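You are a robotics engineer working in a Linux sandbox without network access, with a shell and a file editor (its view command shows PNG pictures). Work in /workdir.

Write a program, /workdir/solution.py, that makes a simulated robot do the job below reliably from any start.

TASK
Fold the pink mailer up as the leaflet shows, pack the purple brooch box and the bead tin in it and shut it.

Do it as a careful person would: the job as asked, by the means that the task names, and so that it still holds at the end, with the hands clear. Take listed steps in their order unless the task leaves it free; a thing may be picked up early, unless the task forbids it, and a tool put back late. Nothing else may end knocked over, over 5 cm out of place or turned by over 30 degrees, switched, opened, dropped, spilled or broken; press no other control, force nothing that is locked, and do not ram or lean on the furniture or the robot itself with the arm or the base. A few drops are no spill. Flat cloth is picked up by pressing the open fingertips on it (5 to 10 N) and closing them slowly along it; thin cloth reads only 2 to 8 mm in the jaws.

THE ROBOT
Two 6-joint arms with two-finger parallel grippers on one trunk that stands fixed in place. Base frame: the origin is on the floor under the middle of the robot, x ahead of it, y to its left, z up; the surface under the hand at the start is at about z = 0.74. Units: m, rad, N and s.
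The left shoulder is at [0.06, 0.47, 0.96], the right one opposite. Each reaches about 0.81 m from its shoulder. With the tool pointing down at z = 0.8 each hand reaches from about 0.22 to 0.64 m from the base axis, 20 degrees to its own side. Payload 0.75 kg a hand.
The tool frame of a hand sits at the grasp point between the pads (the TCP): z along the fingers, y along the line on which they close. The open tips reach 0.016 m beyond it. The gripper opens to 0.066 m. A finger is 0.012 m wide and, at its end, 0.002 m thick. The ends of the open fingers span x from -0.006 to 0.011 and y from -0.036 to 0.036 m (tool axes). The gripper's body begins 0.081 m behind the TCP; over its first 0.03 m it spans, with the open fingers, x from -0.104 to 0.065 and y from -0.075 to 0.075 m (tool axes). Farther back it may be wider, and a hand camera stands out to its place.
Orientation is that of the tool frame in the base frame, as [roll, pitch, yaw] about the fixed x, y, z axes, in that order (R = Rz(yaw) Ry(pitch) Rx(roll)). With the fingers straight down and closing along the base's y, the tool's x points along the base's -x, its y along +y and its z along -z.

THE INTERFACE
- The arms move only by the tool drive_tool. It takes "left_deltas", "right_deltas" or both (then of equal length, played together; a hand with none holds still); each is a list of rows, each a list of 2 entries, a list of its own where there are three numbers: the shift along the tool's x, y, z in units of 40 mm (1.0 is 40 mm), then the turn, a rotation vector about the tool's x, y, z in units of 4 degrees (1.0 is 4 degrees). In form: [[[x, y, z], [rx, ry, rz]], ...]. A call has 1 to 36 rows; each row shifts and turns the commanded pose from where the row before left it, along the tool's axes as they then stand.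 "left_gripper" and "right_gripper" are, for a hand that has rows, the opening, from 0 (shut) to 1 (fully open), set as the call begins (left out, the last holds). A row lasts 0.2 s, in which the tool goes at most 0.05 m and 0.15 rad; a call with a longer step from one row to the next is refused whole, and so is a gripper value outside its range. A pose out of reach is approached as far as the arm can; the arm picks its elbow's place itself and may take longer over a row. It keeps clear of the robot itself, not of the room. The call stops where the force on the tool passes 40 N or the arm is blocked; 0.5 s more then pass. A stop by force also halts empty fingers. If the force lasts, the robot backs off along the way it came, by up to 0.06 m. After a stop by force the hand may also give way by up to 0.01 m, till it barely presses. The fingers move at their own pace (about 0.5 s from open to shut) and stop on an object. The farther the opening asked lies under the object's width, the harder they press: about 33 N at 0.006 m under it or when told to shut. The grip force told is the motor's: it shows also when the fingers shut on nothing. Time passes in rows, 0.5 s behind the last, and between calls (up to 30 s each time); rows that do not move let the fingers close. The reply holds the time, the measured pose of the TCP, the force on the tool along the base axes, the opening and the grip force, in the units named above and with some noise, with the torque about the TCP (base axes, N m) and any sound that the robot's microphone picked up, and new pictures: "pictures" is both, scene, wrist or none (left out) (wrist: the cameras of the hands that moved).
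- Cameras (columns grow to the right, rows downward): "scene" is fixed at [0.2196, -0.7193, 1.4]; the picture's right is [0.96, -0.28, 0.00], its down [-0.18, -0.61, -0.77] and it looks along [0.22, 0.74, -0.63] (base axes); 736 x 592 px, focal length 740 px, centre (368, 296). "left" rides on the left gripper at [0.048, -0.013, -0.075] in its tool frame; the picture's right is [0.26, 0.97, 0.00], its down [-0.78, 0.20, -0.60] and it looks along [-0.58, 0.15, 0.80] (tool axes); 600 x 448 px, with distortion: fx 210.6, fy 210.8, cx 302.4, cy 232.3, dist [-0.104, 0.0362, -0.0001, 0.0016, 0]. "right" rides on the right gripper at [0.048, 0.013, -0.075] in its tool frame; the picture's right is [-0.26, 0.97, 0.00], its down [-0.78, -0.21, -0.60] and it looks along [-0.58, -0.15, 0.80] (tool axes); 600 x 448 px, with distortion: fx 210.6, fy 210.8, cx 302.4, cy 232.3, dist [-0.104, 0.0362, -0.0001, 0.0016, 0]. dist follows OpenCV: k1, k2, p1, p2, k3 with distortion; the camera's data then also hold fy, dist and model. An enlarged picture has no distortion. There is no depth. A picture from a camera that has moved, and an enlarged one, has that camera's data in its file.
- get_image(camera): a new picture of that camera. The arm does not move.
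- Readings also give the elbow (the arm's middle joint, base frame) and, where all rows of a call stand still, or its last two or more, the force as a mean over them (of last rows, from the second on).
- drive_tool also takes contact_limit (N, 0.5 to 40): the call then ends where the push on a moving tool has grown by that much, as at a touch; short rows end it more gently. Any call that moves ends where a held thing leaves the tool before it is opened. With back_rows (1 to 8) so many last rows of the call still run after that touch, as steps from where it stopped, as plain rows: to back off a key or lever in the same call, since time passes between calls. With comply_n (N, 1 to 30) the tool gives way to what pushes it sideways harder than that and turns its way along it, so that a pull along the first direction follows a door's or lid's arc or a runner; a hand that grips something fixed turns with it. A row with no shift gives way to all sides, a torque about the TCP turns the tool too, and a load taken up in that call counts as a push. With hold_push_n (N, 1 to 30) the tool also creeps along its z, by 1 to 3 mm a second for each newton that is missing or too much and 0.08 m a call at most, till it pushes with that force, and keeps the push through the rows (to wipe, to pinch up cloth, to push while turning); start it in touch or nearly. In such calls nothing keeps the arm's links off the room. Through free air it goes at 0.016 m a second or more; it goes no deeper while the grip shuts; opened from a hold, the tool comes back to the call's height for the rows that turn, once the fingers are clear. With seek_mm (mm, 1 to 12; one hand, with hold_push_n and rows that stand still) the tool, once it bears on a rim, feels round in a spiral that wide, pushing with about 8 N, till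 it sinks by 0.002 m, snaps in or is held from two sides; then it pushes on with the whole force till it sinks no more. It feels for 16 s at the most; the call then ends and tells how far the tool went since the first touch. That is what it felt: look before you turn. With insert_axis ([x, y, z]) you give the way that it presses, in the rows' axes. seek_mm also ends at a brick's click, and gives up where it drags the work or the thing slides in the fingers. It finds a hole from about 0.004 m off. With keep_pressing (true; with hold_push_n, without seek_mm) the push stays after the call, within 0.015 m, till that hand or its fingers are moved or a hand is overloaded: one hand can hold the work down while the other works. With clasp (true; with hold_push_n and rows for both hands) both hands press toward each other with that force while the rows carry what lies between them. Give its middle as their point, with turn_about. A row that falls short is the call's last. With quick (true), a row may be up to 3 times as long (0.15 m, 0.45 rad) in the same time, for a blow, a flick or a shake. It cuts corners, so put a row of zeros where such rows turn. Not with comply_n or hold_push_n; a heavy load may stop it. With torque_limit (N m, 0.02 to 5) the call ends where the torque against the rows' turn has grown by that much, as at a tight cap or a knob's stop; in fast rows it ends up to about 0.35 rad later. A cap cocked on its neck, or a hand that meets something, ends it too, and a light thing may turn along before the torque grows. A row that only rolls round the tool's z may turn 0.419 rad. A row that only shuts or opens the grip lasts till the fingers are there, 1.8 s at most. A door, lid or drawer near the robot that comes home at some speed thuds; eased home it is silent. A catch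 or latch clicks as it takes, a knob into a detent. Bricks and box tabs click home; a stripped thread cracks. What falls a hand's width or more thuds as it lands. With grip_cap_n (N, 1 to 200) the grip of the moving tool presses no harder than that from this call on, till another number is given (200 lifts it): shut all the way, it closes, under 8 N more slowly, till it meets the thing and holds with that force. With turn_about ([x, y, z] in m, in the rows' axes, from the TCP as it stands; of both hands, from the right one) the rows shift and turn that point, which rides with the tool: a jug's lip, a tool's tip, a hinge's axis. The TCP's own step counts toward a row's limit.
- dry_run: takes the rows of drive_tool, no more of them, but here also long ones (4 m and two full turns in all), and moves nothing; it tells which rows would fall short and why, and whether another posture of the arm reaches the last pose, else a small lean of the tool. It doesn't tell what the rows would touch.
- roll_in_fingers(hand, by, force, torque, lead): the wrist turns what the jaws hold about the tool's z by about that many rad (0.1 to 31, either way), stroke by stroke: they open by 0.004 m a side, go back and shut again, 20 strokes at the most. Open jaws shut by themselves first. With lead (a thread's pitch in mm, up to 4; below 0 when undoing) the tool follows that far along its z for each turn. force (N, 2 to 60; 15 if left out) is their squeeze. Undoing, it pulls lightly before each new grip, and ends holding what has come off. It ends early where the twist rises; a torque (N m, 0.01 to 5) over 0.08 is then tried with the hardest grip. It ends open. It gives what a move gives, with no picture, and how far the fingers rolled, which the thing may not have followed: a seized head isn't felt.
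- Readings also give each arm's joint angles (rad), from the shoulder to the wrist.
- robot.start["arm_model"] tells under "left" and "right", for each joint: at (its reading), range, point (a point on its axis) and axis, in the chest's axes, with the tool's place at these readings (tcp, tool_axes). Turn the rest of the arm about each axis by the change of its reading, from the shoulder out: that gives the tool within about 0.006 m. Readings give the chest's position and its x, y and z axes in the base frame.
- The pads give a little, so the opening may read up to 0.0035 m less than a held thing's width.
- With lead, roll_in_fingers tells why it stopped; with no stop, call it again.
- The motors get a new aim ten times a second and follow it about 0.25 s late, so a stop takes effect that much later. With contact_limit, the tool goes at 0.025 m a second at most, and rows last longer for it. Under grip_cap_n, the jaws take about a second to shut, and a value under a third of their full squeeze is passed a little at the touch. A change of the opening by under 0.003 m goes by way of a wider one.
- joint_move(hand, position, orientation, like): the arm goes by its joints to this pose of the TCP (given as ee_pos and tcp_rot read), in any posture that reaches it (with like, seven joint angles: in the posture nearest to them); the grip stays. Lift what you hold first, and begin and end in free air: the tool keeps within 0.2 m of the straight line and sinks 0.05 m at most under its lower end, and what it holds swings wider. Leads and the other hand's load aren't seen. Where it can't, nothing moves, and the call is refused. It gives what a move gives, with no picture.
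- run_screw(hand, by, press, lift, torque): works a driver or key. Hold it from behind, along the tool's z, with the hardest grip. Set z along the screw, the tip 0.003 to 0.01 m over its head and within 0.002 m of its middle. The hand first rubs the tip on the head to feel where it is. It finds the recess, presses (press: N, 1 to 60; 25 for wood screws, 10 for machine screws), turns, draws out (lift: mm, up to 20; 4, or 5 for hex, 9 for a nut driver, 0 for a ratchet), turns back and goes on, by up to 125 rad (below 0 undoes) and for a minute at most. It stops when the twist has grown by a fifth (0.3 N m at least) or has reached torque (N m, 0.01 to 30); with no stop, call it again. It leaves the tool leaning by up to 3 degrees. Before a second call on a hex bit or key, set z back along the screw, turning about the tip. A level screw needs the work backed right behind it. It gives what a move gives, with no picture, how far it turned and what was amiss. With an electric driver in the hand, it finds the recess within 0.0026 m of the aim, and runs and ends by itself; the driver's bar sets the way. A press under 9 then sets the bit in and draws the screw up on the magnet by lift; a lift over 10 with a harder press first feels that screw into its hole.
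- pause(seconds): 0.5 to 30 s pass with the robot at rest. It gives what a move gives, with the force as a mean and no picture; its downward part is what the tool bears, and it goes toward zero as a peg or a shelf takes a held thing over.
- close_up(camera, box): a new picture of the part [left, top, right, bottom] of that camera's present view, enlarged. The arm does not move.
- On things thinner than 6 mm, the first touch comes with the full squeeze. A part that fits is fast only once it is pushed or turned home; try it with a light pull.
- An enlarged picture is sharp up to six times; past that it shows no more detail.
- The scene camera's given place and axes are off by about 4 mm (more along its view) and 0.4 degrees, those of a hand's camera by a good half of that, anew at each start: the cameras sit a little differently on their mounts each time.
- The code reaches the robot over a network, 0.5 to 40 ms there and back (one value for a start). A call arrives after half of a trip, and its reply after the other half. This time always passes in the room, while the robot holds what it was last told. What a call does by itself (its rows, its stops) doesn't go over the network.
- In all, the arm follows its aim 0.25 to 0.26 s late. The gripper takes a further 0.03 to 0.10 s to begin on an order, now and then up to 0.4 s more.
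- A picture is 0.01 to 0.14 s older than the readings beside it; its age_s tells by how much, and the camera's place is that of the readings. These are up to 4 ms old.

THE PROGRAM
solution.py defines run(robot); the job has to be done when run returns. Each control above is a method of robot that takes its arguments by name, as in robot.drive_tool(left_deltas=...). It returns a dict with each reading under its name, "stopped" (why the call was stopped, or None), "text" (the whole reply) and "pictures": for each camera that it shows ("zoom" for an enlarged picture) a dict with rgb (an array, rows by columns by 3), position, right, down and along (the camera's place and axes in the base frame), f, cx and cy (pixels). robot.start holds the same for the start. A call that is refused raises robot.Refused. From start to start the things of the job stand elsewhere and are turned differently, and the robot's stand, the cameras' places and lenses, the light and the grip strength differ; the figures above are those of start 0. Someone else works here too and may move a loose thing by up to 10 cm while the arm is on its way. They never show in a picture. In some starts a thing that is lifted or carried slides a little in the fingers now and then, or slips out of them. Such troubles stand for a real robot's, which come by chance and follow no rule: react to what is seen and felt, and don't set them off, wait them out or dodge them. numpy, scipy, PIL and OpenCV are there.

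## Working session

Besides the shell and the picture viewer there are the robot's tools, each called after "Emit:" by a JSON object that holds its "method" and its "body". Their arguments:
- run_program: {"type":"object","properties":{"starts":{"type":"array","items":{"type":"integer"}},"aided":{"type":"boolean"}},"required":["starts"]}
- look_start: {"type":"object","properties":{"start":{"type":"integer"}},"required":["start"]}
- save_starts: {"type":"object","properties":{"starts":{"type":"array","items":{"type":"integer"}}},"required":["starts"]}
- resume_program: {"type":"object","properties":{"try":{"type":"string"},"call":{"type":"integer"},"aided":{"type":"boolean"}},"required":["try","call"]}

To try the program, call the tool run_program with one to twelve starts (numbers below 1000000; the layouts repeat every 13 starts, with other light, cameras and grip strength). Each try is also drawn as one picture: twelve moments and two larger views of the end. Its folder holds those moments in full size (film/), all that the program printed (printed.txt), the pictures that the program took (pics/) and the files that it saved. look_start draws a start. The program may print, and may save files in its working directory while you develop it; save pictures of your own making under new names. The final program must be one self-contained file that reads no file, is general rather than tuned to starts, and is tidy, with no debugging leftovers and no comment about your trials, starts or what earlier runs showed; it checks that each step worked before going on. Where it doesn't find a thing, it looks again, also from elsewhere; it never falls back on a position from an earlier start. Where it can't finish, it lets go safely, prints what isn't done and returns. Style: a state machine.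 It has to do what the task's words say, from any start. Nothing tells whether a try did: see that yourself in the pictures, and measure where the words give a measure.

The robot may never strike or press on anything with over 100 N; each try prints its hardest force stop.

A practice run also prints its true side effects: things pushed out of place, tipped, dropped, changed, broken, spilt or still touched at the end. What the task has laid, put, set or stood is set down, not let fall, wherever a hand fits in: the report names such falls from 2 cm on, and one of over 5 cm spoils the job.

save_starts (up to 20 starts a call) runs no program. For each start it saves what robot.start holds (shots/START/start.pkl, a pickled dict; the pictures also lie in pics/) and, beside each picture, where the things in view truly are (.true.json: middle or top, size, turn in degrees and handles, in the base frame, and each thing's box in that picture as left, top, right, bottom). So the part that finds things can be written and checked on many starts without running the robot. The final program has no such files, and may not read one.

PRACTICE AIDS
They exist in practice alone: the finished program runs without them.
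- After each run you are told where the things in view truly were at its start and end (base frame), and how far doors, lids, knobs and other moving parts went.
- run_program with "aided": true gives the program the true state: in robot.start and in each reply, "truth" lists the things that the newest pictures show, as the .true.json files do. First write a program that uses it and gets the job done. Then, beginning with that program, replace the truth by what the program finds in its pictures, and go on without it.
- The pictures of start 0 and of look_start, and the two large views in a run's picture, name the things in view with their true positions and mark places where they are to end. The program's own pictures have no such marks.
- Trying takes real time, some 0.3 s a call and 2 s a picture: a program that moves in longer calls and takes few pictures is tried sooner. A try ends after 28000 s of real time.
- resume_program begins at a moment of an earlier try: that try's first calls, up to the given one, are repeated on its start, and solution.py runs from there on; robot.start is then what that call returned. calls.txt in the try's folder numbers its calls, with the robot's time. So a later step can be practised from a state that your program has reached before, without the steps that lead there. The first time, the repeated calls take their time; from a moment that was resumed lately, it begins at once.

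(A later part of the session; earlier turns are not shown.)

```bash
cd /workdir && ls && wc -l src/*.py && cat src/p0_head.py src/p1_arms.py
```

```text
build.py
dev
mont.py
pics
runs
shots
solution.py
src
src_0300
start0
tab.py
usedev.sh
v
  107 src/p0_head.py
  255 src/p1_arms.py
   68 src/p2_mailer.py
  295 src/p3_sight.py
  118 src/p4_moves.py
   99 src/p5_looks.py
  418 src/p6_steps.py
  137 src/p7_machine.py
 1497 total
"""Fold the pink mailer, pack the brooch box and the bead tin in it, and shut it.

Lengths are in mm and angles in degrees, joint angles apart. Work on the mailer is planned in its
own frame: the origin is on the table under the middle of its floor, u runs to the robot's right,
v toward the lid and z up.
"""
from collections import Counter
from enum import Enum

import cv2
import numpy as np
from scipy.ndimage import gaussian_filter1d
from scipy.spatial import cKDTree
from scipy.spatial.transform import Rotation

U, V, Z = np.eye(3)
LEFT, RIGHT = -1, 1
SIDES = (LEFT, RIGHT)
NAME = {LEFT: "left", RIGHT: "right"}
TABLE = 740.0


class Trouble(Exception):
    """A step cannot be carried out."""


class Slip(Trouble):
    """What the jaws held has left them."""


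# ---------------------------------------------------------------- geometry

def sin(degrees):
    return np.sin(np.radians(degrees))


def cos(degrees):
    return np.cos(np.radians(degrees))


def unit(vector):
    return np.asarray(vector, float) / np.linalg.norm(vector)


def wrap(degrees, period=360):
    return (degrees + period / 2) % period - period / 2


def turn(axis, degrees):
    x, y, z = axis
    cross = np.array([[0, -z, y], [z, 0, -x], [-y, x, 0]])
    return np.eye(3) + sin(degrees) * cross + (1 - cos(degrees)) * cross @ cross


def place(point=(0, 0, 0), axes=np.eye(3)):
    pose = np.eye(4)
    pose[:3, :3], pose[:3, 3] = axes, point
    return pose


def about(point, axis, degrees):
    axes = turn(axis, degrees)
    return place(point - axes @ point, axes)


def nudge(change):
    """The pose for a shift and a rotation vector."""
    return place(change[:3], Rotation.from_rotvec(change[3:], degrees=True).as_matrix())


def apply(pose, points):
    return np.asarray(points, float) @ pose[:3, :3].T + pose[:3, 3]


def inverse(pose):
    return place(-pose[:3, :3].T @ pose[:3, 3], pose[:3, :3].T)


def rotation_vector(axes):
    return Rotation.from_matrix(axes).as_rotvec(degrees=True)


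def gap(a, b):
    """The distance and the angle between two poses."""
    angle = np.arccos(np.clip((np.sum(a[:3, :3] * b[:3, :3]) - 1) / 2, -1, 1))
    return np.linalg.norm(a[:3, 3] - b[:3, 3]), np.degrees(angle)


def blend(a, b, share):
    swing = nudge(np.r_[0, 0, 0, share * rotation_vector(a[:3, :3].T @ b[:3, :3])])
    return place(a[:3, 3] + share * (b[:3, 3] - a[:3, 3]), a[:3, :3] @ swing[:3, :3])


def on_table(x, y, yaw):
    return place((x, y, TABLE), turn(Z, yaw))


def coordinates(frame):
    return frame[0, 3], frame[1, 3], np.degrees(np.arctan2(frame[1, 0], frame[0, 0]))


def block(low, high, spacing=16):
    """Points that fill a box."""
    ranges = [np.linspace(a, b, int(np.ceil((b - a) / spacing)) + 1) for a, b in zip(low, high)]
    return np.stack(np.meshgrid(*ranges), -1).reshape(-1, len(low))


# ---------------------------------------------------------------- arms

JOINTS = [0, 1, 3, 4, 5, 6]
JOINT_STIFFNESS = np.array([70, 280, 250, 78, 45, 12.0])    # N m / rad
FRICTION = np.array([0.11, 0.1, 0.29, 0.14, 0.19, 0.15])    # degrees by which a joint trails its aim
LOAD_FRICTION = np.array([0, 0.14, 0.03, 0.26, 0, 0])       # the same for each 100 mm of lever of the hand's weight
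SAG = np.array([0, 0.22, 0.17, 0.5, 0.38, 0])               # degrees for each 100 mm of that lever
USUAL_JOINTS = np.radians([40, 25, 90, 20, 60, 0])
OPEN = 66.0
TIP = np.array([2.0, 0.0, 16.0])                            # between the fingertips, tool frame
HULL = np.vstack([block((-4, -35, -15), (8, 35, 16)), block((-18, -52, -55), (20, 52, -20)),
                  block((-20, -72, -105), (20, 72, -70)), block((25, -25, -112), (65, 25, -78)),
                  block((-115, -24, -148), (-25, 24, -98), 24), block((-25, -25, -215), (25, 25, -105), 25)])


def tool(back, camera):
    """Tool axes for a hand whose wrist lies toward `back` and whose camera is toward `camera`."""
    z = -unit(back)
    x = unit(camera - z * (z @ camera))
    return np.c_[x, np.cross(z, x), z]


def finger(axes, toward, opening=OPEN):
    """The tip of the finger that stands toward a direction, in the tool frame."""
    return TIP + np.sign(axes[:, 1] @ toward) * opening / 2 * V


def at(point, axes, tip=TIP):
    return place(np.subtract(point, axes @ tip), axes)


class Hand:
    """One arm: its kinematics, its calibration and the aim that its motors have."""

    def __init__(self, side, start):
        self.name = NAME[side]
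        model = start["arm_model"][self.name]
        chest = np.array(start["chest position"])
        self.zero = np.array(model["at"])[JOINTS]
        self.limits = np.array(model["range"])[JOINTS]
        self.points = 1000 * (np.array(model["point"])[JOINTS] + chest)
        self.axes = np.array([unit(model["axis"][j]) for j in JOINTS])
        u, _, vt = np.linalg.svd(np.array(model["tool_axes"]).T)
        self.home = place(1000 * (model["tcp"] + chest), u @ vt)
        self.offsets = np.zeros(6)
        self.shift = np.zeros(3)
        self.mount = np.zeros(6)
        self.restart(start)

    def restart(self, reading):
        self.aim = self.pose_read(reading)
        self.joints = self.joints_read(reading)
        self.drift, self.bend = np.zeros(6), np.zeros(6)
        self.push = np.zeros(3)

    def chain(self, joints):
        """The tool's pose and the Jacobian at these joint angles."""
        axes, origin, points, directions = np.eye(3), np.zeros(3), [], []
        for point, axis, angle in zip(self.points, self.axes, np.degrees(joints - self.zero)):
            points.append(axes @ point + origin)
            directions.append(axes @ axis)
            swing = turn(axis, angle)
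            origin, axes = origin + axes @ (point - swing @ point), axes @ swing
        pose = place(origin, axes) @ self.home
        return pose, np.c_[np.cross(directions, pose[:3, 3] - np.array(points)), directions].T

    def invert(self, pose, joints):
        scale = np.array([1e-3, 1e-3, 1e-3, 1, 1, 1])
        for _ in range(40):
            now, jacobian = self.chain(joints)
            swing = np.radians(rotation_vector(pose[:3, :3] @ now[:3, :3].T))
            error, jacobian = scale * np.r_[pose[:3, 3] - now[:3, 3], swing], scale[:, None] * jacobian
            if np.abs(error).max() < 1e-5:
                return joints
            step = np.linalg.solve(jacobian.T @ jacobian + 1e-6 * np.eye(6), jacobian.T @ error)
            joints = joints + step * min(1, 0.4 / np.abs(step).max())
        raise Trouble(f"the {self.name} hand cannot reach its place")

    def pose_read(self, reading):
        axes = Rotation.from_euler("xyz", reading[self.name + "_tcp_rot"]).as_matrix()
        return place(1000 * np.array(reading[self.name + "_ee_pos"]), axes)

    def joints_read(self, reading):
        return self.invert(self.pose_read(reading), np.array(reading[self.name + "_joint angles"])[JOINTS])

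    def pose(self, joints):
        """Where the tool truly is when the joints read so."""
        return place(self.shift) @ self.chain(joints + self.offsets)[0]

    def solve(self, pose, near):
        joints = self.invert(place(-self.shift) @ pose, near + self.offsets) - self.offsets
        if np.any(joints < self.limits[:, 0]) or np.any(joints > self.limits[:, 1]):
            raise Trouble(f"the {self.name} arm cannot take the joint angles {np.degrees(joints).round()}")
        return joints

    def posture(self, pose):
        """The joints for a pose, with the wrist bent its usual way."""
        joints = self.invert(pose, USUAL_JOINTS)
        if joints[4] < 0:
            joints = joints * (1, 1, 1, 1, -1, 1) + (0, 0, 0, np.pi, 0, np.pi)
        return self.solve(pose, wrap(joints, 2 * np.pi))

    def between(self, start, end):
        """Joint angles on the straight way between two postures, a row apart."""
        count = 1
        while True:
            track = np.linspace(start, end, count + 1)
            poses = [self.pose(joints) for joints in track]
            size = max(np.max(np.divide(gap(a, b), (35, 7))) for a, b in zip(poses, poses[1:]))
            if size <= 1:
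                return list(track[1:])
            count = int(count * size) + 1

    def routes(self, pose, detours):
        """Joint tracks to a pose: the straight one first, then ones that step aside at either end or both."""
        start, end = self.joints, self.posture(pose)
        yield [start] + self.between(start, end)
        for detour in detours:
            for ends in (start,), (end,), (start, end):
                try:
                    stops = [start] + [self.solve(place(detour) @ self.pose(joints), joints) for joints in ends] + [end]
                except Trouble:
                    continue
                yield [start] + [joints for leg in zip(stops, stops[1:]) for joints in self.between(*leg)]

    def room(self, joints, obstacles):
        """The hand's distance from the obstacles, the table and the robot's stand."""
        x, y, z = apply(self.pose(joints), HULL).T
        stand = np.hypot(np.maximum(x - 174, 0), np.maximum(z - TABLE - 95, 0))
        return min(obstacles.query(np.c_[x, y, z], distance_upper_bound=40)[0].min(), z.min() - TABLE, stand.min())

    def freedom(self, joints):
        """The degrees to the nearest joint limit or to a straight wrist."""
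        return np.degrees(min(np.abs(joints[:, None] - self.limits).min(), abs(joints[4])))

    def aim_at(self, joints, force):
        """The pose to command for these joints: ahead of them by sag, friction and the wanted push."""
        pose, jacobian = self.chain(joints)
        bend = jacobian.T @ np.r_[force, np.cross(pose[:3, :3] @ TIP, force)] / 1000 / JOINT_STIFFNESS
        self.drift = np.clip(self.drift + np.degrees(joints + bend - self.joints - self.bend) / 0.15, -1, 1)
        self.joints, self.bend = joints, bend
        levers = (jacobian[2] + np.cross(jacobian[3:].T, -120 * pose[:3, 2])[:, 2]) / 100
        ahead = SAG * levers + (FRICTION + LOAD_FRICTION * np.abs(levers)) * self.drift
        self.aim = self.chain(joints + bend + np.radians(ahead))[0]
        return self.aim


def divide(legs, step, swing):
    """Cuts legs, a pair of poses a hand, into equally many pieces and gives the pose after each."""
    count = max(1, int(np.ceil(np.max(np.array([gap(*leg) for leg in legs.values()]) / (step, swing)) - 0.01)))
    return {side: [blend(*leg, k / count) for k in range(1, count + 1)] for side, leg in legs.items()}


def row(start, end):
    step = inverse(start) @ end
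    return [(step[:3, 3] / 40).tolist(), (rotation_vector(step[:3, :3]) / 4).tolist()]


class Arms:
    """Moves both hands. Poses and pushes are given in `frame`, in dicts by side."""

    def __init__(self, robot):
        self.robot = robot
        self.reading = robot.start
        self.hands = {side: Hand(side, robot.start) for side in SIDES}
        self.frame = np.eye(4)

    def wanted(self, side):
        hand = self.hands[side]
        return inverse(self.frame) @ hand.pose(hand.joints)

    def reached(self, side):
        hand = self.hands[side]
        return inverse(self.frame) @ hand.pose(hand.joints_read(self.reading))

    def width(self, side):
        return 1000 * self.reading[NAME[side] + "_width"]

    def move(self, paths, step=20, swing=7, **options):
        """Goes in straight lines from pose to pose, at most `step` mm and `swing` degrees a row."""
        paths = {side: path if isinstance(path, list) else [path] for side, path in paths.items()}
        tracks = {side: [self.hands[side].joints] for side in paths}
        for index in range(max(map(len, paths.values()))):
            legs = {side: (self.hands[side].pose(tracks[side][-1]), self.frame @ path[min(index, len(path) - 1)])
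                    for side, path in paths.items()}
            for side, poses in divide(legs, step, swing).items():
                for pose in poses:
                    tracks[side].append(self.hands[side].solve(pose, tracks[side][-1]))
        self.play({side: track[1:] for side, track in tracks.items()}, **options)

    def travel(self, poses, obstacles, **options):
        """Goes by the joints through free air, making a detour where obstacles are near the way."""
        tracks = {}
        for side, pose in poses.items():
            hand, other = self.hands[side], self.hands[-side]
            others = [other.pose(other.joints)] if -side not in poses else [self.frame @ poses[-side]]
            tree = cKDTree(np.vstack([obstacles] + [apply(pose, HULL) for pose in others]))
            tracks[side], best = None, -np.inf
            for track in hand.routes(self.frame @ pose, [self.frame[:3, :3] @ way * size for size in (50, 110)
                                                         for way in (Z, (side, -0.3, 0.5), (side / 2, -1, 0.3))]):
                room = np.array([hand.room(joints, tree) for joints in track])
                tips = np.array([apply(hand.pose(joints), TIP) for joints in track])
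                needed = [room[end] + 0.15 * np.linalg.norm(tips - tips[end], axis=1) for end in (0, -1)]
                spare = np.min(room - np.minimum(np.min(needed, 0), 25))
                if spare > best + 2:
                    tracks[side], best = track[1:], spare
                if spare > -2:
                    break
        self.play(tracks, **options)

    def play(self, tracks, push=None, grip=None, stay=0, **options):
        """Sends joint tracks; a push lasts till another is given."""
        aims = {side: [self.hands[side].aim] for side in tracks}
        length = max(map(len, tracks.values())) + stay
        before = {side: self.hands[side].push for side in tracks}
        for side, force in (push or {}).items():
            self.hands[side].push = self.frame[:3, :3] @ force
        for index in range(length):
            share, legs = min(1, (index + 1) / min(3, length)), {}
            for side, track in tracks.items():
                hand = self.hands[side]
                force = before[side] + share * (hand.push - before[side])
                legs[side] = aims[side][-1], hand.aim_at(track[min(index, len(track) - 1)], force)
            for side, poses in divide(legs, 48, 8.3).items():
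                aims[side] += poses
        rows = {side: [row(*leg) for leg in zip(poses, poses[1:])] for side, poses in aims.items()}
        options.update({NAME[side] + "_gripper": opening / OPEN for side, opening in (grip or {}).items()})
        for first in range(0, max(map(len, rows.values())), 36):
            deltas = {NAME[side] + "_deltas": rows[side][first:first + 36] for side in rows}
            try:
                self.reading = self.robot.drive_tool(**deltas, **options)
                stopped = self.reading["stopped"] or "out of reach" in self.reading["text"] and "a pose is out of reach"
            except self.robot.Refused as refusal:
                stopped = str(refusal)
            if stopped:
                for side in rows:
                    self.hands[side].restart(self.reading)
                raise (Slip if "left the tool" in stopped else Trouble)(stopped)

    def align(self):
        """Rows are steps from the commanded pose, which no reading tells: this sets it to a known one."""
        for hand in self.hands.values():
            hand.restart(self.reading)
            try:
                self.reading = self.robot.joint_move(
                    hand=hand.name, position=(hand.aim[:3, 3] / 1000).tolist(),
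                    orientation=Rotation.from_matrix(hand.aim[:3, :3]).as_euler("xyz").tolist(),
                    like=list(self.reading[hand.name + "_joint angles"]))
            except self.robot.Refused as refusal:
                print(f"The {hand.name} arm keeps its aim: {refusal}")

    def wait(self, seconds):
        self.reading = self.robot.pause(seconds=seconds)
```

```bash
cd /workdir && cat src/p2_mailer.py src/p4_moves.py
```

```text
# ---------------------------------------------------------------- the mailer

CARD = 2.8
HALF_WIDTH, HALF_DEPTH, WALL = 98.3, 61.5, 61.0
EAR_ROOT, EAR_TIP = 95.0, 153.0
TOP_ROOT, INNER_ROOT, INNER_TIP = 159.3, 166.2, 226.2
LID_ROOT, TUCK_ROOT, TUCK_TIP = 122.7, 241.8, 297.3
WING_ROOT, WING_TIP = 86.5, 139.5


def mirrored(half):
    return half + [(-u, v) for u, v in half[::-1]]


def panels():
    """Each panel's parent, a point of its crease, the way it lies from there, and its outline."""
    table = {
        "floor": (None, (0, 0), V, mirrored([(HALF_WIDTH, -HALF_DEPTH), (HALF_WIDTH, HALF_DEPTH)])),
        "front": ("floor", (0, -HALF_DEPTH), -V,
                  mirrored([(4, -113), (9, -117), (11, -122.5), (EAR_ROOT, -122.5), (EAR_ROOT, -HALF_DEPTH)])),
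        "back": ("floor", (0, HALF_DEPTH), V, mirrored([(EAR_ROOT, HALF_DEPTH), (EAR_ROOT, LID_ROOT)])),
        "lid": ("back", (0, LID_ROOT), V, mirrored([(WING_ROOT, LID_ROOT), (WING_ROOT, TUCK_ROOT)])),
        "tuck": ("lid", (0, TUCK_ROOT), V,
                 mirrored([(82.8, TUCK_ROOT), (83, 274.5), (81.4, 283), (76.5, 290.6), (69.3, 296), (61, TUCK_TIP)])),
    }
    ear = [(EAR_ROOT, 64), (EAR_TIP, 68.6), (EAR_TIP, 104.6), (128, 118.3), (EAR_ROOT, 120.5)]
    halves = {
        "wing": ("lid", WING_ROOT, [(WING_ROOT, 124.5), (96, 126.3), (104.6, 130.8), (113.4, 138), (122, 147.8),
                                    (130.9, 161.2), (WING_TIP, 175), (WING_TIP, 218), (WING_ROOT, 235.8)]),
        "back ear": ("back", EAR_ROOT, ear),
        "front ear": ("front", EAR_ROOT, [(u, -v) for u, v in ear]),
        "outer": ("floor", HALF_WIDTH, [(HALF_WIDTH, -63), (TOP_ROOT, -63), (TOP_ROOT, 63), (HALF_WIDTH, 63)]),
        "top": ("outer", TOP_ROOT, [(TOP_ROOT, -59), (INNER_ROOT, -58.7), (INNER_ROOT, 58.7), (TOP_ROOT, 59)]),
        "inner": ("top", INNER_ROOT, [(INNER_ROOT, -58.7), (INNER_TIP, -55.9), (INNER_TIP, 55.9), (INNER_ROOT, 58.7)]),
    }
    for side in SIDES:
        for name, (parent, root, outline) in halves.items():
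            table[name, side] = ((parent, side) if parent in halves else parent, (side * root, 0), side * U,
                                 [(side * u, v) for u, v in outline])
    return table


PANELS = panels()
CREASES = [name for name in PANELS if name != "floor"]


def filling(outline, spacing):
    """Points in the middle of the card that fill a panel."""
    outline = np.array(outline, np.float32)
    points = block(outline.min(0), outline.max(0), spacing)
    inside = [cv2.pointPolygonTest(outline, point, True) > -1 for point in points.tolist()]
    return np.c_[points[inside], np.full(sum(inside), CARD / 2)]


FILLING = {name: filling(outline, 9) for name, (_, _, _, outline) in PANELS.items()}


def folded(angles):
    """The pose of each panel in the mailer's frame; a panel's own frame is that of the flat blank."""
    poses = {}
    for name, (parent, root, way, _) in PANELS.items():
        if parent is None:
            poses[name] = np.eye(4)
        else:
            poses[name] = poses[parent] @ about(np.r_[root, CARD / 2], np.cross(way, Z), angles.get(name, 0))
    return poses


# ---------------------------------------------------------------- ways of handling card

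NO_PUSH = np.zeros(3)


def leaning(side, lean, toward_lid=0):
    """The direction from fingertips to wrist, leaning outward and turned toward the lid."""
    return np.array([side * sin(lean) * cos(toward_lid), sin(lean) * sin(toward_lid), cos(lean)])


def sweep(start, end, step=15):
    return np.linspace(start, end, int(np.ceil(abs(end - start) / step)) + 1)[1:]


class Folder:
    """The moves that the steps of the job are made of."""

    def __init__(self, robot):
        self.arms = Arms(robot)
        self.angles = {name: 0.0 for name in CREASES}

    def tip(self, side, tip=TIP):
        return apply(self.arms.reached(side), tip)

    def card(self):
        return np.vstack([apply(pose, FILLING[name]) for name, pose in standing(self.arms.frame, self.angles).items()])

    def travel(self, poses, **options):
        self.arms.travel(poses, self.card(), **options)

    def shift(self, side, by, **options):
        return self.arms.move({side: place(by) @ self.arms.wanted(side)}, **options)

    def rise(self, *sides, height=90):
        """Lets go of any push and takes the fingertips straight up."""
        poses = {side: self.arms.wanted(side) for side in sides}
        paths = {side: place(Z * max(0, height - apply(pose, TIP)[2])) @ pose for side, pose in poses.items()}
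        self.arms.move(paths, step=30, push={side: NO_PUSH for side in sides})

    def land(self, side, spot, axes, level, tip=TIP):
        """Comes down on a surface at about this level and tells where it was met."""
        self.arms.move({side: at((*spot, level + 7), axes, tip)}, push={side: NO_PUSH})
        self.arms.move({side: at((*spot, level - 1), axes, tip)}, step=4, push={side: -3 * Z}, stay=1)
        return self.tip(side, tip)[2]

    def hold(self, side, spot, back, force=16, entry=(0, 0, 75), level=CARD + 2.5, camera=Z):
        """Pins the mailer to the table with the fingertips."""
        axes = tool(back, camera)
        self.travel({side: at(np.r_[spot, level] + entry, axes)}, grip={side: 0})
        level = self.land(side, spot, axes, level)
        self.arms.move({side: at((*spot, level), axes)}, push={side: -force * Z}, stay=2)

    def let_go(self, side, by=(0, 0, 80)):
        self.shift(side, 8 * Z, push={side: NO_PUSH})
        self.shift(side, by)

    def work(self, side, path, push, bracing=1.0, **options):
        """Moves one hand against the card while the other, which holds the mailer, braces against its push."""
        arms, path = self.arms, path if isinstance(path, list) else [path]
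        held, brace = arms.wanted(-side), np.r_[-bracing * push[:2], arms.hands[-side].push[2]]
        for _ in range(4):
            try:
                return arms.move({side: path, -side: held}, push={side: push, -side: brace}, **options)
            except Slip:
                path = path[np.argmin([gap(pose, arms.reached(side))[0] for pose in path]):]
        raise Trouble("the card keeps slipping from the fingers")

    def insist(self, side, ways, rounds, most=16):
        """Keeps a hand at its place along some directions, against the card's spring, while a crease gives."""
        arms = self.arms
        for _ in range(rounds):
            off = self.tip(side) - apply(arms.wanted(side), TIP)
            push = arms.frame[:3, :3].T @ arms.hands[side].push - 0.3 * sum(way * (way @ off) for way in ways)
            arms.move({side: arms.wanted(side)}, push={side: push * min(1, most / np.linalg.norm(push))}, stay=2)

    def pry(self, side, root, way, length, camera, top, force=6):
        """Lifts a flat flap by the friction of a fingertip on its edge, till it keeps some of the bend."""
        axes = tool(way * sin(6) + Z * cos(6), camera)
        tip = finger(axes, way)

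        def along(angle):
            return way * cos(angle) + Z * sin(angle)

        def on_arc(angle, radius=length):
            return at(root + radius * along(angle) + level * Z, axes, tip)

        def on_edge(angle):
            return (self.tip(side, tip) - root - level * Z) @ along(angle) > length - 6

        for margin in 7, 10, 13:
            outside = root + way * (length + margin)
            self.travel({side: at(outside + 70 * Z, axes, tip)}, grip={side: OPEN})
            level = self.land(side, outside[:2], axes, 1.5, tip) - 0.6
            self.work(side, on_arc(0, length + 2), -2 * way - 4 * Z, bracing=0, step=3)
            self.work(side, on_arc(0, length - 1), -(force + 2) * way - 5 * Z, bracing=0.3, stay=3)
            angle = 0
            while on_edge(angle) and angle < top:
                self.work(side, [on_arc(step) for step in sweep(angle, angle + top / 2, 6)],
                          -force * along(angle + top / 4), bracing=0.7, step=9)
                angle += top / 2
            if on_edge(angle):
                self.arms.wait(3)
                return self.work(side, on_arc(top - 8, length + 16), NO_PUSH)
            self.note(f'pry slipped at {angle}')
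            self.work(side, on_arc(max(angle, 15), length + 16), NO_PUSH)
        raise Trouble("the edge of a flap slips from the fingertip")

    def scoop(self, side, root, way, length, axes, depth=15, level=7):
        """Slides the lower finger under a raised edge; gives the poses that carry it round the crease."""
        tip = finger(axes, way)

        def on_arc(angle, radius=length - depth):
            return at(root + radius * (way * cos(angle) + Z * sin(angle)) + level * cos(angle) * Z, axes, tip)

        self.travel({side: place(45 * Z) @ on_arc(0, length + 16)}, grip={side: OPEN})
        self.arms.move({side: on_arc(0, length + 8)}, step=12)
        self.arms.move({side: on_arc(0)}, step=6)
        return on_arc
```

```bash
cd /workdir && cat src/p6_steps.py
```

```text
# ---------------------------------------------------------------- the steps of the job

EAR_IN = 66
HOVER = 110
SLOTS = {"brooch box": (-29, -4), "bead tin": (33, -4)}


def gripping(lean):
    """A grip across a thing whose length lies along y, the wrist leaning toward its near end."""
    return at((0, -30 * lean, 6), tool((0, -lean, 1), V))


class Job(Watcher):

    def __init__(self, robot):
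        super().__init__(robot)
        self.load = None
        self.set_in = set()

    def slide_to(self, x, force=6):
        """Drags the mailer under both hands till it lies square, so far ahead of the robot; it trails a little."""
        arms, goal = self.arms, on_table(x, 0, -90)
        spots = [(195, 0), (195, 40)] + ([(135, 90), (120, 198)] if self.angles["back"] < 10 else [])
        for side in SIDES:
            spot = max(np.multiply(spots, (side, 1)), key=lambda spot: min(280, apply(arms.frame, (*spot, 0))[0]))
            self.hold(side, spot, leaning(side, 8, 20), force)
        start, held = arms.frame, {side: arms.wanted(side) for side in SIDES}
        paths = {side: [inverse(start) @ blend(start, goal, share) @ held[side] for share in sweep(0, 1.12, 0.25)]
                 for side in SIDES}
        push = {side: force * (0.55 * unit(paths[side][-1][:3, 3] - held[side][:3, 3]) - Z) for side in SIDES}
        arms.move(paths, step=7, swing=2, push=push, stay=1)
        arms.frame = goal
        self.note('slid')
        self.rise(*SIDES)

    def take_wing(self):
        """Gets the jaws round the lid's left wing."""
        arms, root, length = self.arms, np.array([-WING_ROOT, 198, 0]), WING_TIP - WING_ROOT
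        shape = self.angles["back"], self.angles["lid"], self.angles["wing", LEFT]
        if shape[0] > 20:
            self.travel({LEFT: self.on_wing(*shape, 95)}, grip={LEFT: 44})
            arms.move({LEFT: self.on_wing(*shape)})
            arms.move({LEFT: self.on_wing(*shape)}, grip={LEFT: 0}, stay=3)
        else:
            self.hold(RIGHT, (60, 198), leaning(RIGHT, 35))
            if shape[2] < 16:
                self.pry(LEFT, root, -U, length, -V, 40)
                self.rise(LEFT, height=60)
            on_arc = self.scoop(LEFT, root, -U, length, tool(leaning(LEFT, 48), V))
            arms.move({LEFT: [on_arc(15), on_arc(30)]}, step=6, push={LEFT: NO_PUSH})
            self.angles["wing", LEFT] = 34
            arms.move({LEFT: self.on_wing(0, 0, 36, 30)}, grip={LEFT: 26})
            arms.move({LEFT: self.on_wing(0, 0, 36)}, grip={LEFT: 0}, stay=3)
            self.rise(RIGHT, height=30)
        self.note('gripped')
        if not 1.1 < arms.width(LEFT) < 5:
            raise Trouble("the wing is not between the jaws")

    @staticmethod
    def on_wing(wall, lid, wing, depth=18):
        pose = folded({"back": wall, "lid": lid, ("wing", LEFT): wing})["wing", LEFT]
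        return pose @ at((-WING_ROOT - depth, 198, CARD / 2), tool((-cos(10), sin(10), 0), V))

    def crease_back(self, top=158):
        """Swings the lid over by its wing and presses the back wall so far that it stands upright when let go."""
        arms = self.arms

        def swung(wall):
            lid = np.interp(wall, (60, 110, 145, 165), (0, -15, -18, -26))
            return self.on_wing(wall, lid, np.interp(wall, (0, 80, 120, 150), (36, 8, 0, -15)))

        def on_wall(wall):
            return at(apply(folded({"back": wall})["back"], (30, HALF_DEPTH + 50, 0)), tool(leaning(RIGHT, 18, 25), Z))

        def swing(start, end, push):
            arms.move({LEFT: [swung(wall) for wall in sweep(start, end, 10)]}, step=12, push={LEFT: push})

        self.hold(RIGHT, (-10, -36), leaning(RIGHT, 24, 0), entry=(0, 0, 25))
        swing(min(self.angles["back"], 59), 60, -2 * V + Z)
        swing(60, 108, -3 * V - Z)
        arms.move({LEFT: swung(110)}, push={LEFT: -3 * V - 5 * Z}, stay=2)
        self.rise(RIGHT, height=12)
        self.note('free')
        self.shift(RIGHT, (220, -15, 90))
        swing(110, 148, -2 * V - 5 * Z)
        self.note('over')
        arms.move({RIGHT: [place((170, 15, 70)) @ on_wall(130), place((0, 8, 25)) @ on_wall(130)]}, step=30)
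        arms.move({RIGHT: [on_wall(140), on_wall(150), on_wall(top)], LEFT: [swung(148), swung(150), swung(top)]}, step=8,
                  push={RIGHT: -5 * Z, LEFT: -2 * Z})
        self.note('top')
        self.insist(RIGHT, [V, Z], 7)
        self.note('top')
        arms.move({RIGHT: place((0, 8, 25)) @ on_wall(130), LEFT: swung(148)}, push={RIGHT: NO_PUSH, LEFT: -2 * V - 3 * Z})
        self.shift(RIGHT, (190, 10, 45), step=30)
        swing(148, 95, NO_PUSH)
        arms.move({LEFT: swung(95)}, grip={LEFT: 40}, stay=2)
        arms.move({LEFT: self.on_wing(95, -10, 5, 85)})
        arms.move({LEFT: at((-190, 30, 190), tool(leaning(LEFT, 45), V))}, step=30)
        self.angles.update({"back": 88, "lid": 0, ("wing", LEFT): 5})

    def raise_back(self):
        self.take_wing()
        self.crease_back()

    def crease_front(self, top=149):
        arms, length = self.arms, 60.3
        root = np.array([36, -HALF_DEPTH, 0])
        self.hold(RIGHT, (86, 14), leaning(RIGHT, 42, 0), entry=(45, -20, 50))
        if self.angles["front"] < 16:
            self.pry(LEFT, root, -V, length, -U, 40)
        on_arc = self.scoop(LEFT, root, -V, length, tool(leaning(LEFT, 33, -62), -U), depth=10)
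        self.note('under')
        self.work(LEFT, [on_arc(angle) for angle in sweep(0, 60, 10)], 2 * Z + 2 * V, step=7)
        self.note('60')
        self.work(LEFT, [on_arc(angle) for angle in sweep(60, 110)], 4.5 * V, step=8)
        self.note('110')
        self.work(LEFT, [on_arc(angle) for angle in sweep(110, top, 10)], 3 * V - 5 * Z, step=8)
        self.note('top')
        self.insist(LEFT, [Z], 7)
        self.note('top')
        self.work(LEFT, [on_arc(angle) for angle in sweep(top, 70)], NO_PUSH, step=10)
        self.angles["front"] = 88
        self.rise(LEFT, height=90)
        self.let_go(RIGHT, (45, -20, 45))

    def fold_ear(self, side, end, top=142):
        """Pushes an ear of the front (end -1) or back wall round its upright crease."""
        arms, name = self.arms, ("front ear" if end < 0 else "back ear", side)
        wall = self.angles["front" if end < 0 else "back"]
        height = 15
        hinge = np.array([side * EAR_ROOT, end * (HALF_DEPTH + height / np.tan(np.radians(wall))), height])

        axes = tool(leaning(side, 52, -17), -V) if end > 0 else tool(leaning(side, 35), Z)

        def behind(angle, radius=43, off=5):
            way = side * cos(angle) * U - end * sin(angle) * V
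            return at(hinge + radius * way + off * (side * sin(angle) * U + end * cos(angle) * V), axes)

        first = self.angles[name]
        start = behind(first, off=26)
        self.travel({side: place(65 * Z + 55 * side * U) @ start}, grip={side: 0})
        arms.move({side: start})
        arms.move({side: [behind(angle) for angle in sweep(first, top)]}, step=10)
        self.note('top')
        arms.wait(4)
        arms.move({side: [behind(angle) for angle in sweep(top, 55, 30)]}, step=14)
        self.angles[name] = 80
        self.shift(side, (side * 70, 0, 65))

    def fold_ears(self, side):
        self.hold(-side, (-side * 20, -20), leaning(-side, 21))
        for end, name in (1, "back ear"), (-1, "front ear"):
            if self.angles[name, side] < EAR_IN:
                self.fold_ear(side, end)
        self.rise(-side)

    @staticmethod
    def on_flap(side, outer, roll, panel, reach, v=-33):
        """A point on the outside of a side flap, `reach` from its pair of top creases."""
        top = np.interp(roll, (0, 80, 180), (0, 60, 90))
        pose = folded({("outer", side): outer, ("top", side): top, ("inner", side): roll - top})[panel, side]
        return apply(pose, (side * (INNER_ROOT + reach if panel == "inner" else TOP_ROOT - reach), v, 0))

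    def raise_flap(self, side):
        """Brings a side flap up and over with one finger, so that it stays standing."""
        arms, way = self.arms, side * U
        root, length = np.array([side * HALF_WIDTH, -4, 0]), INNER_TIP - HALF_WIDTH
        axes = tool(leaning(side, 48) - 0.2 * V, -V)
        tip = finger(axes, way)
        if apply(folded(self.angles)["inner", side], (side * INNER_TIP, 0, 0))[2] < 16:
            self.pry(side, root + 64.4 * way, way, length - 64.4, -V, 55)
        self.scoop(side, root, way, length - 4, axes)
        shapes = (5, 20), (16, 22), (30, 28), (45, 42), (58, 60), (68, 78)
        path = [at(self.on_flap(side, *shape, "inner", 46, -4), axes, tip) for shape in shapes]
        self.work(side, path, -way, step=10)
        arms.wait(4)
        self.work(side, [place(12 * Z) @ path[-1], place(125 * way + 35 * Z) @ path[-1]], NO_PUSH)
        self.angles.update(flap(side, 42, 60))

    def roll_flap(self, side):
        """Pinches the flap over the ears till its tabs are home."""
        arms, way = self.arms, side * U
        axes = tool(leaning(side, 56) - 0.2 * V, -V)
        tip = finger(axes, Z)
        self.travel({side: at((side * 195, -33, 103), axes, tip)}, grip={side: OPEN})
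        shapes = (46, 31), (60, 38), (72, 46), (82, 55)
        self.work(side, [at(self.on_flap(side, *shape, "inner", 51), axes, tip) for shape in shapes], -way, step=10)
        for roll, depth, reach, down in ((68, 22, 47, 2), (82, 22, 39, 2), (95, 20, 30, 2), (108, 18, 23, 2),
                                         (120, 17, 19, 2), (134, 19, 21, 5), (148, 24, 25, 5)):
            outer, inner = self.on_flap(side, 89, roll, "outer", depth), self.on_flap(side, 89, roll, "inner", reach)
            pose = at((outer + inner) / 2, tool(side * unit(np.cross(V, inner - outer)) - 0.2 * V, -V))
            self.work(side, pose, -way - down * Z, step=8, grip={side: min(OPEN, np.linalg.norm(inner - outer) - 1)})

        def pinch(width, lean, down, opening, **options):
            pose = at((side * (99.7 - width / 2), -33, 26), tool(leaning(side, lean) - 0.2 * V, -V))
            self.work(side, pose, -down * Z, step=5, swing=3, grip={side: opening}, **options)

        pinch(21, 0, 4, 21)
        pinch(10, 8, 0, 5, stay=2)
        pinch(10, -5, 8, 7, stay=2)
        pinch(10, 0, 0, 26, stay=1)
        self.rise(side, height=85)
        self.angles.update({("outer", side): 90, ("top", side): 80, ("inner", side): 100,
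                            ("back ear", side): 90, ("front ear", side): 90})

    def seat_flap(self, side):
        """Presses on top of a rolled side wall."""
        arms, spot = self.arms, (side * 92, -12)
        axes = tool(Z + 0.1 * side * U - 0.25 * V, -V)
        arms.move({side: at((*spot, 85), axes)}, grip={side: 0}, stay=2)
        level = self.land(side, spot, axes, 66)
        for force in 8, 14:
            arms.move({side: at((*spot, level - 1), axes)}, push={side: -force * Z}, stay=3)
        self.note(f'seated {level:.1f}')
        self.rise(side, height=90)

    def fold_side(self, side):
        self.hold(-side, (-side * 24, -18), leaning(-side, 21))
        if self.angles["outer", side] < 30:
            self.raise_flap(side)
            self.note('raised')
        self.roll_flap(side)
        self.seat_flap(side)
        self.let_go(-side, (-side * 10, 0, 85))

    def carry_to(self, x):
        """Moves the mailer by a finished side wall till it stands square, so far ahead of the robot."""
        arms, goal, side = self.arms, on_table(x, 0, -90), RIGHT if self.locked(RIGHT) else LEFT
        pose = at((side * 95, -22, 44), tool(Z - 0.3 * V, -V))
        self.travel({side: place(50 * Z - 15 * V) @ pose}, grip={side: 40})
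        arms.move({side: pose})
        arms.move({side: pose}, grip={side: 0}, stay=3)
        arms.move({side: inverse(arms.frame) @ goal @ pose}, step=8, swing=3, stay=1)
        arms.frame = goal
        arms.move({side: pose}, grip={side: 40}, stay=2)
        self.shift(side, 50 * Z - 15 * V)

    def on_panel(self, name, changes, spot, back, camera):
        """A pose with the fingers in a panel's plane; spot and directions are those of the flat blank."""
        return folded({**self.angles, **changes})[name] @ at((*spot, CARD / 2), tool((*back, 0), np.r_[camera, 0]))

    def bend_wings(self, top=85, lean=32):
        """Takes both wings between the jaws and turns them forward."""
        arms = self.arms

        def held(side, angle, out=0):
            back = np.array([side * sin(lean), cos(lean)])
            return self.on_panel(("wing", side), {("wing", side): angle}, (side * 121, 200) + out * back, back, (side, 0))

        first = {side: self.angles["wing", side] for side in SIDES}
        self.travel({side: held(side, first[side], 60) for side in SIDES}, grip={side: 44 for side in SIDES})
        arms.move({side: held(side, first[side]) for side in SIDES})
        arms.move({side: held(side, first[side]) for side in SIDES}, grip={side: 0 for side in SIDES}, stay=3)
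        arms.move({side: [held(side, angle) for angle in np.linspace(first[side], top, 7)] for side in SIDES}, swing=5)
        arms.wait(4)
        arms.move({side: [held(side, angle) for angle in sweep(top, 50)] for side in SIDES})
        self.angles.update({("wing", side): 45 for side in SIDES})
        arms.move({side: held(side, 50) for side in SIDES}, grip={side: 30 for side in SIDES}, stay=2)
        arms.move({side: held(side, 50, 55) for side in SIDES})

    def crease_wing(self, side):
        """Pinches a wing toward the lid, one finger behind the lid, so that it stays square."""
        lid, axes = folded(self.angles)["lid"], tool((side * sin(58), cos(58), 0), V)

        def astride(u, ahead, behind):
            return lid @ at((side * u, 196, CARD / 2 + (ahead - behind) / 2), axes)

        def go(u, ahead, behind, push, **options):
            self.work(side, astride(u, ahead, behind), -side * push * U, grip={side: ahead + behind}, **options)

        self.hold(-side, (-side * 22, -12), unit((-side * 0.08, -0.2, 1)), camera=V, entry=(0, -17, 85))
        self.travel({side: astride(165, 28, 16)}, grip={side: 44})
        go(112, 28, 16, 0, step=12)
        go(88, 34, 10, 2.5, step=6)
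        go(68, 31, 3, 3, step=6)
        go(54, 15, 2, 1.5, step=4, stay=2)
        self.note('pinched')
        self.arms.wait(3)
        go(68, 32, 10, 0, step=6)
        go(150, 32, 14, 0)
        self.angles["wing", side] = 88
        self.let_go(-side, (0, -20, 80))

    def hold_rim(self, side, force=14):
        """Pins the mailer by the top of a finished side wall, clear of the lid's way."""
        self.hold(side, (side * 94.5, -22), leaning(side, 48), force, entry=(side * 25, 0, 35), level=66, camera=-V)

    def bend_tuck(self, side=RIGHT, top=92, lean=24):
        """Takes the tuck flap between the jaws and turns it forward."""
        arms, back = self.arms, np.array([side * sin(lean), cos(lean)])

        def held(angle, out=0):
            return self.on_panel("tuck", {"tuck": angle}, (side * 36, 274) + out * back, back, (side, 0))

        first = self.angles["tuck"]
        self.hold_rim(-side)
        self.travel({side: place(side * 85 * U) @ held(first, 10)}, grip={side: 44})
        arms.move({side: held(first)})
        arms.move({side: held(first)}, grip={side: 0}, stay=3)
        arms.move({side: [held(angle) for angle in sweep(first, top)]}, swing=5)
        arms.wait(3)
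        arms.move({side: [held(angle) for angle in sweep(top, 52)]})
        self.angles["tuck"] = 50
        arms.move({side: held(52)}, grip={side: 30}, stay=2)
        arms.move({side: held(52, 55)})
        self.let_go(-side, (-side * 30, 0, 30))

    def grip_on(self, side, pose, leans=(0.2,)):
        """The way round to take a thing, and the grip in its frame, that leave the hand most room and freedom."""
        hand, obstacles = self.arms.hands[side], cKDTree(self.card())

        def merit(choice):
            try:
                postures = [hand.posture(place(height * Z) @ choice[0] @ choice[1]) for height in (25, HOVER)]
            except Trouble:
                return -np.inf
            return min(hand.room(postures[0], obstacles), *map(hand.freedom, postures)) - 20 * abs(choice[1][1, 2] - 0.2)

        return max(((pose @ place(axes=turn(Z, flip)), gripping(lean)) for lean in leans for flip in (0, 180)), key=merit)

    def pick(self, thing, leans=(0.2,)):
        """Looks at a thing from straight above and lifts it a little; gives the hand's side and its grip."""
        arms, pose = self.arms, self.find(thing)
        for _ in range(4):
            side = RIGHT if pose[1, 3] < 0 else LEFT
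            expected, grip = self.grip_on(side, pose, leans)
            self.travel({side: place(HOVER * Z) @ inverse(arms.frame) @ expected @ grip}, grip={side: OPEN}, stay=1)
            above = self.views = [self.view(self.cameras[side])]
            middle = self.find(thing)[:2, 3]
            pose, score = search_thing(self.views, thing, middle - 8, middle + 8, 1)
            pose = min(pose, pose @ place(axes=turn(Z, 180)), key=lambda pose: gap(pose, expected)[1])
            self.note(f'hover {thing} {score:.2f}', pose)
            if self.views is above and max(gap(pose, expected)) < 14:
                break
        else:
            raise Trouble(f"the {thing} does not stay where it is seen")
        held = inverse(arms.frame) @ pose @ grip
        arms.move({side: [place(35 * Z) @ held, held]}, step=15, stay=1)
        arms.move({side: held}, grip={side: 0}, stay=4)
        self.check_load(side, thing)
        self.load = side
        self.shift(side, 14 * Z, step=7)
        return side, grip

    def check_load(self, side, thing):
        if abs(self.arms.width(side) - THINGS[thing][0] + 2) > 5:
            raise Slip(f"the {thing} is not square between the jaws")

    def set_down(self, side, pose):
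        """Lowers what a hand holds the last few millimetres and opens the jaws a little."""
        arms = self.arms
        arms.move({side: place(-Z) @ pose}, step=4, push={side: -3 * Z}, stay=1)
        arms.move({side: place(-Z) @ pose}, grip={side: min(OPEN, arms.width(side) + 10)}, push={side: NO_PUSH}, stay=3)
        self.load = None

    def park(self, thing):
        """Sets a thing down beside the room that the folding needs."""
        side, grip = self.pick(thing)
        card, hand = cKDTree(self.card()), self.arms.hands[side]
        spot = max(((400, -side * y, TABLE) for y in (395, 440, 490)), key=lambda spot: min(card.query(spot)[0], 105))
        start, end = self.arms.wanted(side), inverse(self.arms.frame) @ place(spot, turn(Z, 90)) @ grip
        track = hand.between(hand.joints, hand.posture(self.arms.frame @ place(14 * Z) @ end))
        poses = [inverse(self.arms.frame) @ hand.pose(joints) for joints in track]
        self.arms.move({side: [place((start[2, 3] - pose[2, 3]) * Z) @ pose for pose in poses]}, step=25)
        self.check_load(side, thing)
        self.set_down(side, end)
        self.rise(side, height=70)

    def pack(self, thing):
        arms = self.arms
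        side, grip = self.pick(thing)
        end = place((*SLOTS[thing], CARD)) @ grip
        self.rise(side, height=45)
        self.travel({side: place((side * 150 - end[0, 3], -70, 90)) @ end})
        self.check_load(side, thing)
        arms.move({side: [place((0, -25, 85)) @ end, place((0, -6, 50)) @ end, place(8 * Z) @ end]}, step=18)
        self.check_load(side, thing)
        self.set_down(side, end)
        self.note('set')
        arms.move({side: [place((0, -6, 50)) @ end, place((0, -30, 95)) @ end]})
        self.set_in.add(thing)

    def shut_lid(self, side=RIGHT):
        """Pinches the corner of lid and tuck flap, leads the flap in behind the front wall and presses the lid down."""
        arms = self.arms

        def contacts(rise, tuck, back):
            self.angles.update({"back": back, "lid": 180 - back - rise, "tuck": tuck})
            poses = folded(self.angles)
            return apply(poses["lid"], (side * 20, TUCK_ROOT - 35, 0)), apply(poses["tuck"], (side * 20, TUCK_ROOT + 36, 0))

        def pinching(rise, tuck, back=87):
            on_lid, on_tuck = contacts(rise, tuck, back)
            outward, lean = unit(np.cross(U, on_lid - on_tuck)), np.interp(rise, (35, 80), (10, 54))
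            axes = tool(outward * cos(lean) + side * U * sin(lean), side * U)
            return at((on_lid + on_tuck) / 2, axes), min(OPEN, np.linalg.norm(on_lid - on_tuck)), outward

        def pressing(rise, tilt):
            axes = turn(U, tilt) @ tool(leaning(side, 10), side * U)
            return at(contacts(rise, 90, 87)[0], axes, finger(axes, V, width))

        rise = 180 - self.angles["back"] - self.angles["lid"]
        self.hold_rim(-side)
        pose, width, outward = pinching(rise, self.angles["tuck"], self.angles["back"])
        self.travel({side: place(18 * outward + 110 * side * U) @ pose}, grip={side: OPEN})
        arms.move({side: [place(14 * outward + 15 * side * U) @ pose, place(4 * outward) @ pose]}, step=14)
        for stage in (min(rise, 82), 58), (70, 66), (58, 76), (47, 87), (38, 97), (32, 105), (26, 105), (20, 100):
            pose, width, outward = pinching(*stage)
            self.work(side, pose, -2.5 * outward, step=8, swing=5, grip={side: width})
            self.note(f'{stage[0]:.0f}')
        self.work(side, [pressing(17, 20), pressing(14, -8)], -3 * Z, step=6, swing=5)
        self.note('turned')
        self.work(side, pressing(0, -8), -7 * Z, step=5, stay=2)
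        self.note('down')
        arms.wait(8)
        self.rise(side, height=130)
        self.note('free')
        self.let_go(-side, (-side * 30, 0, 60))
```

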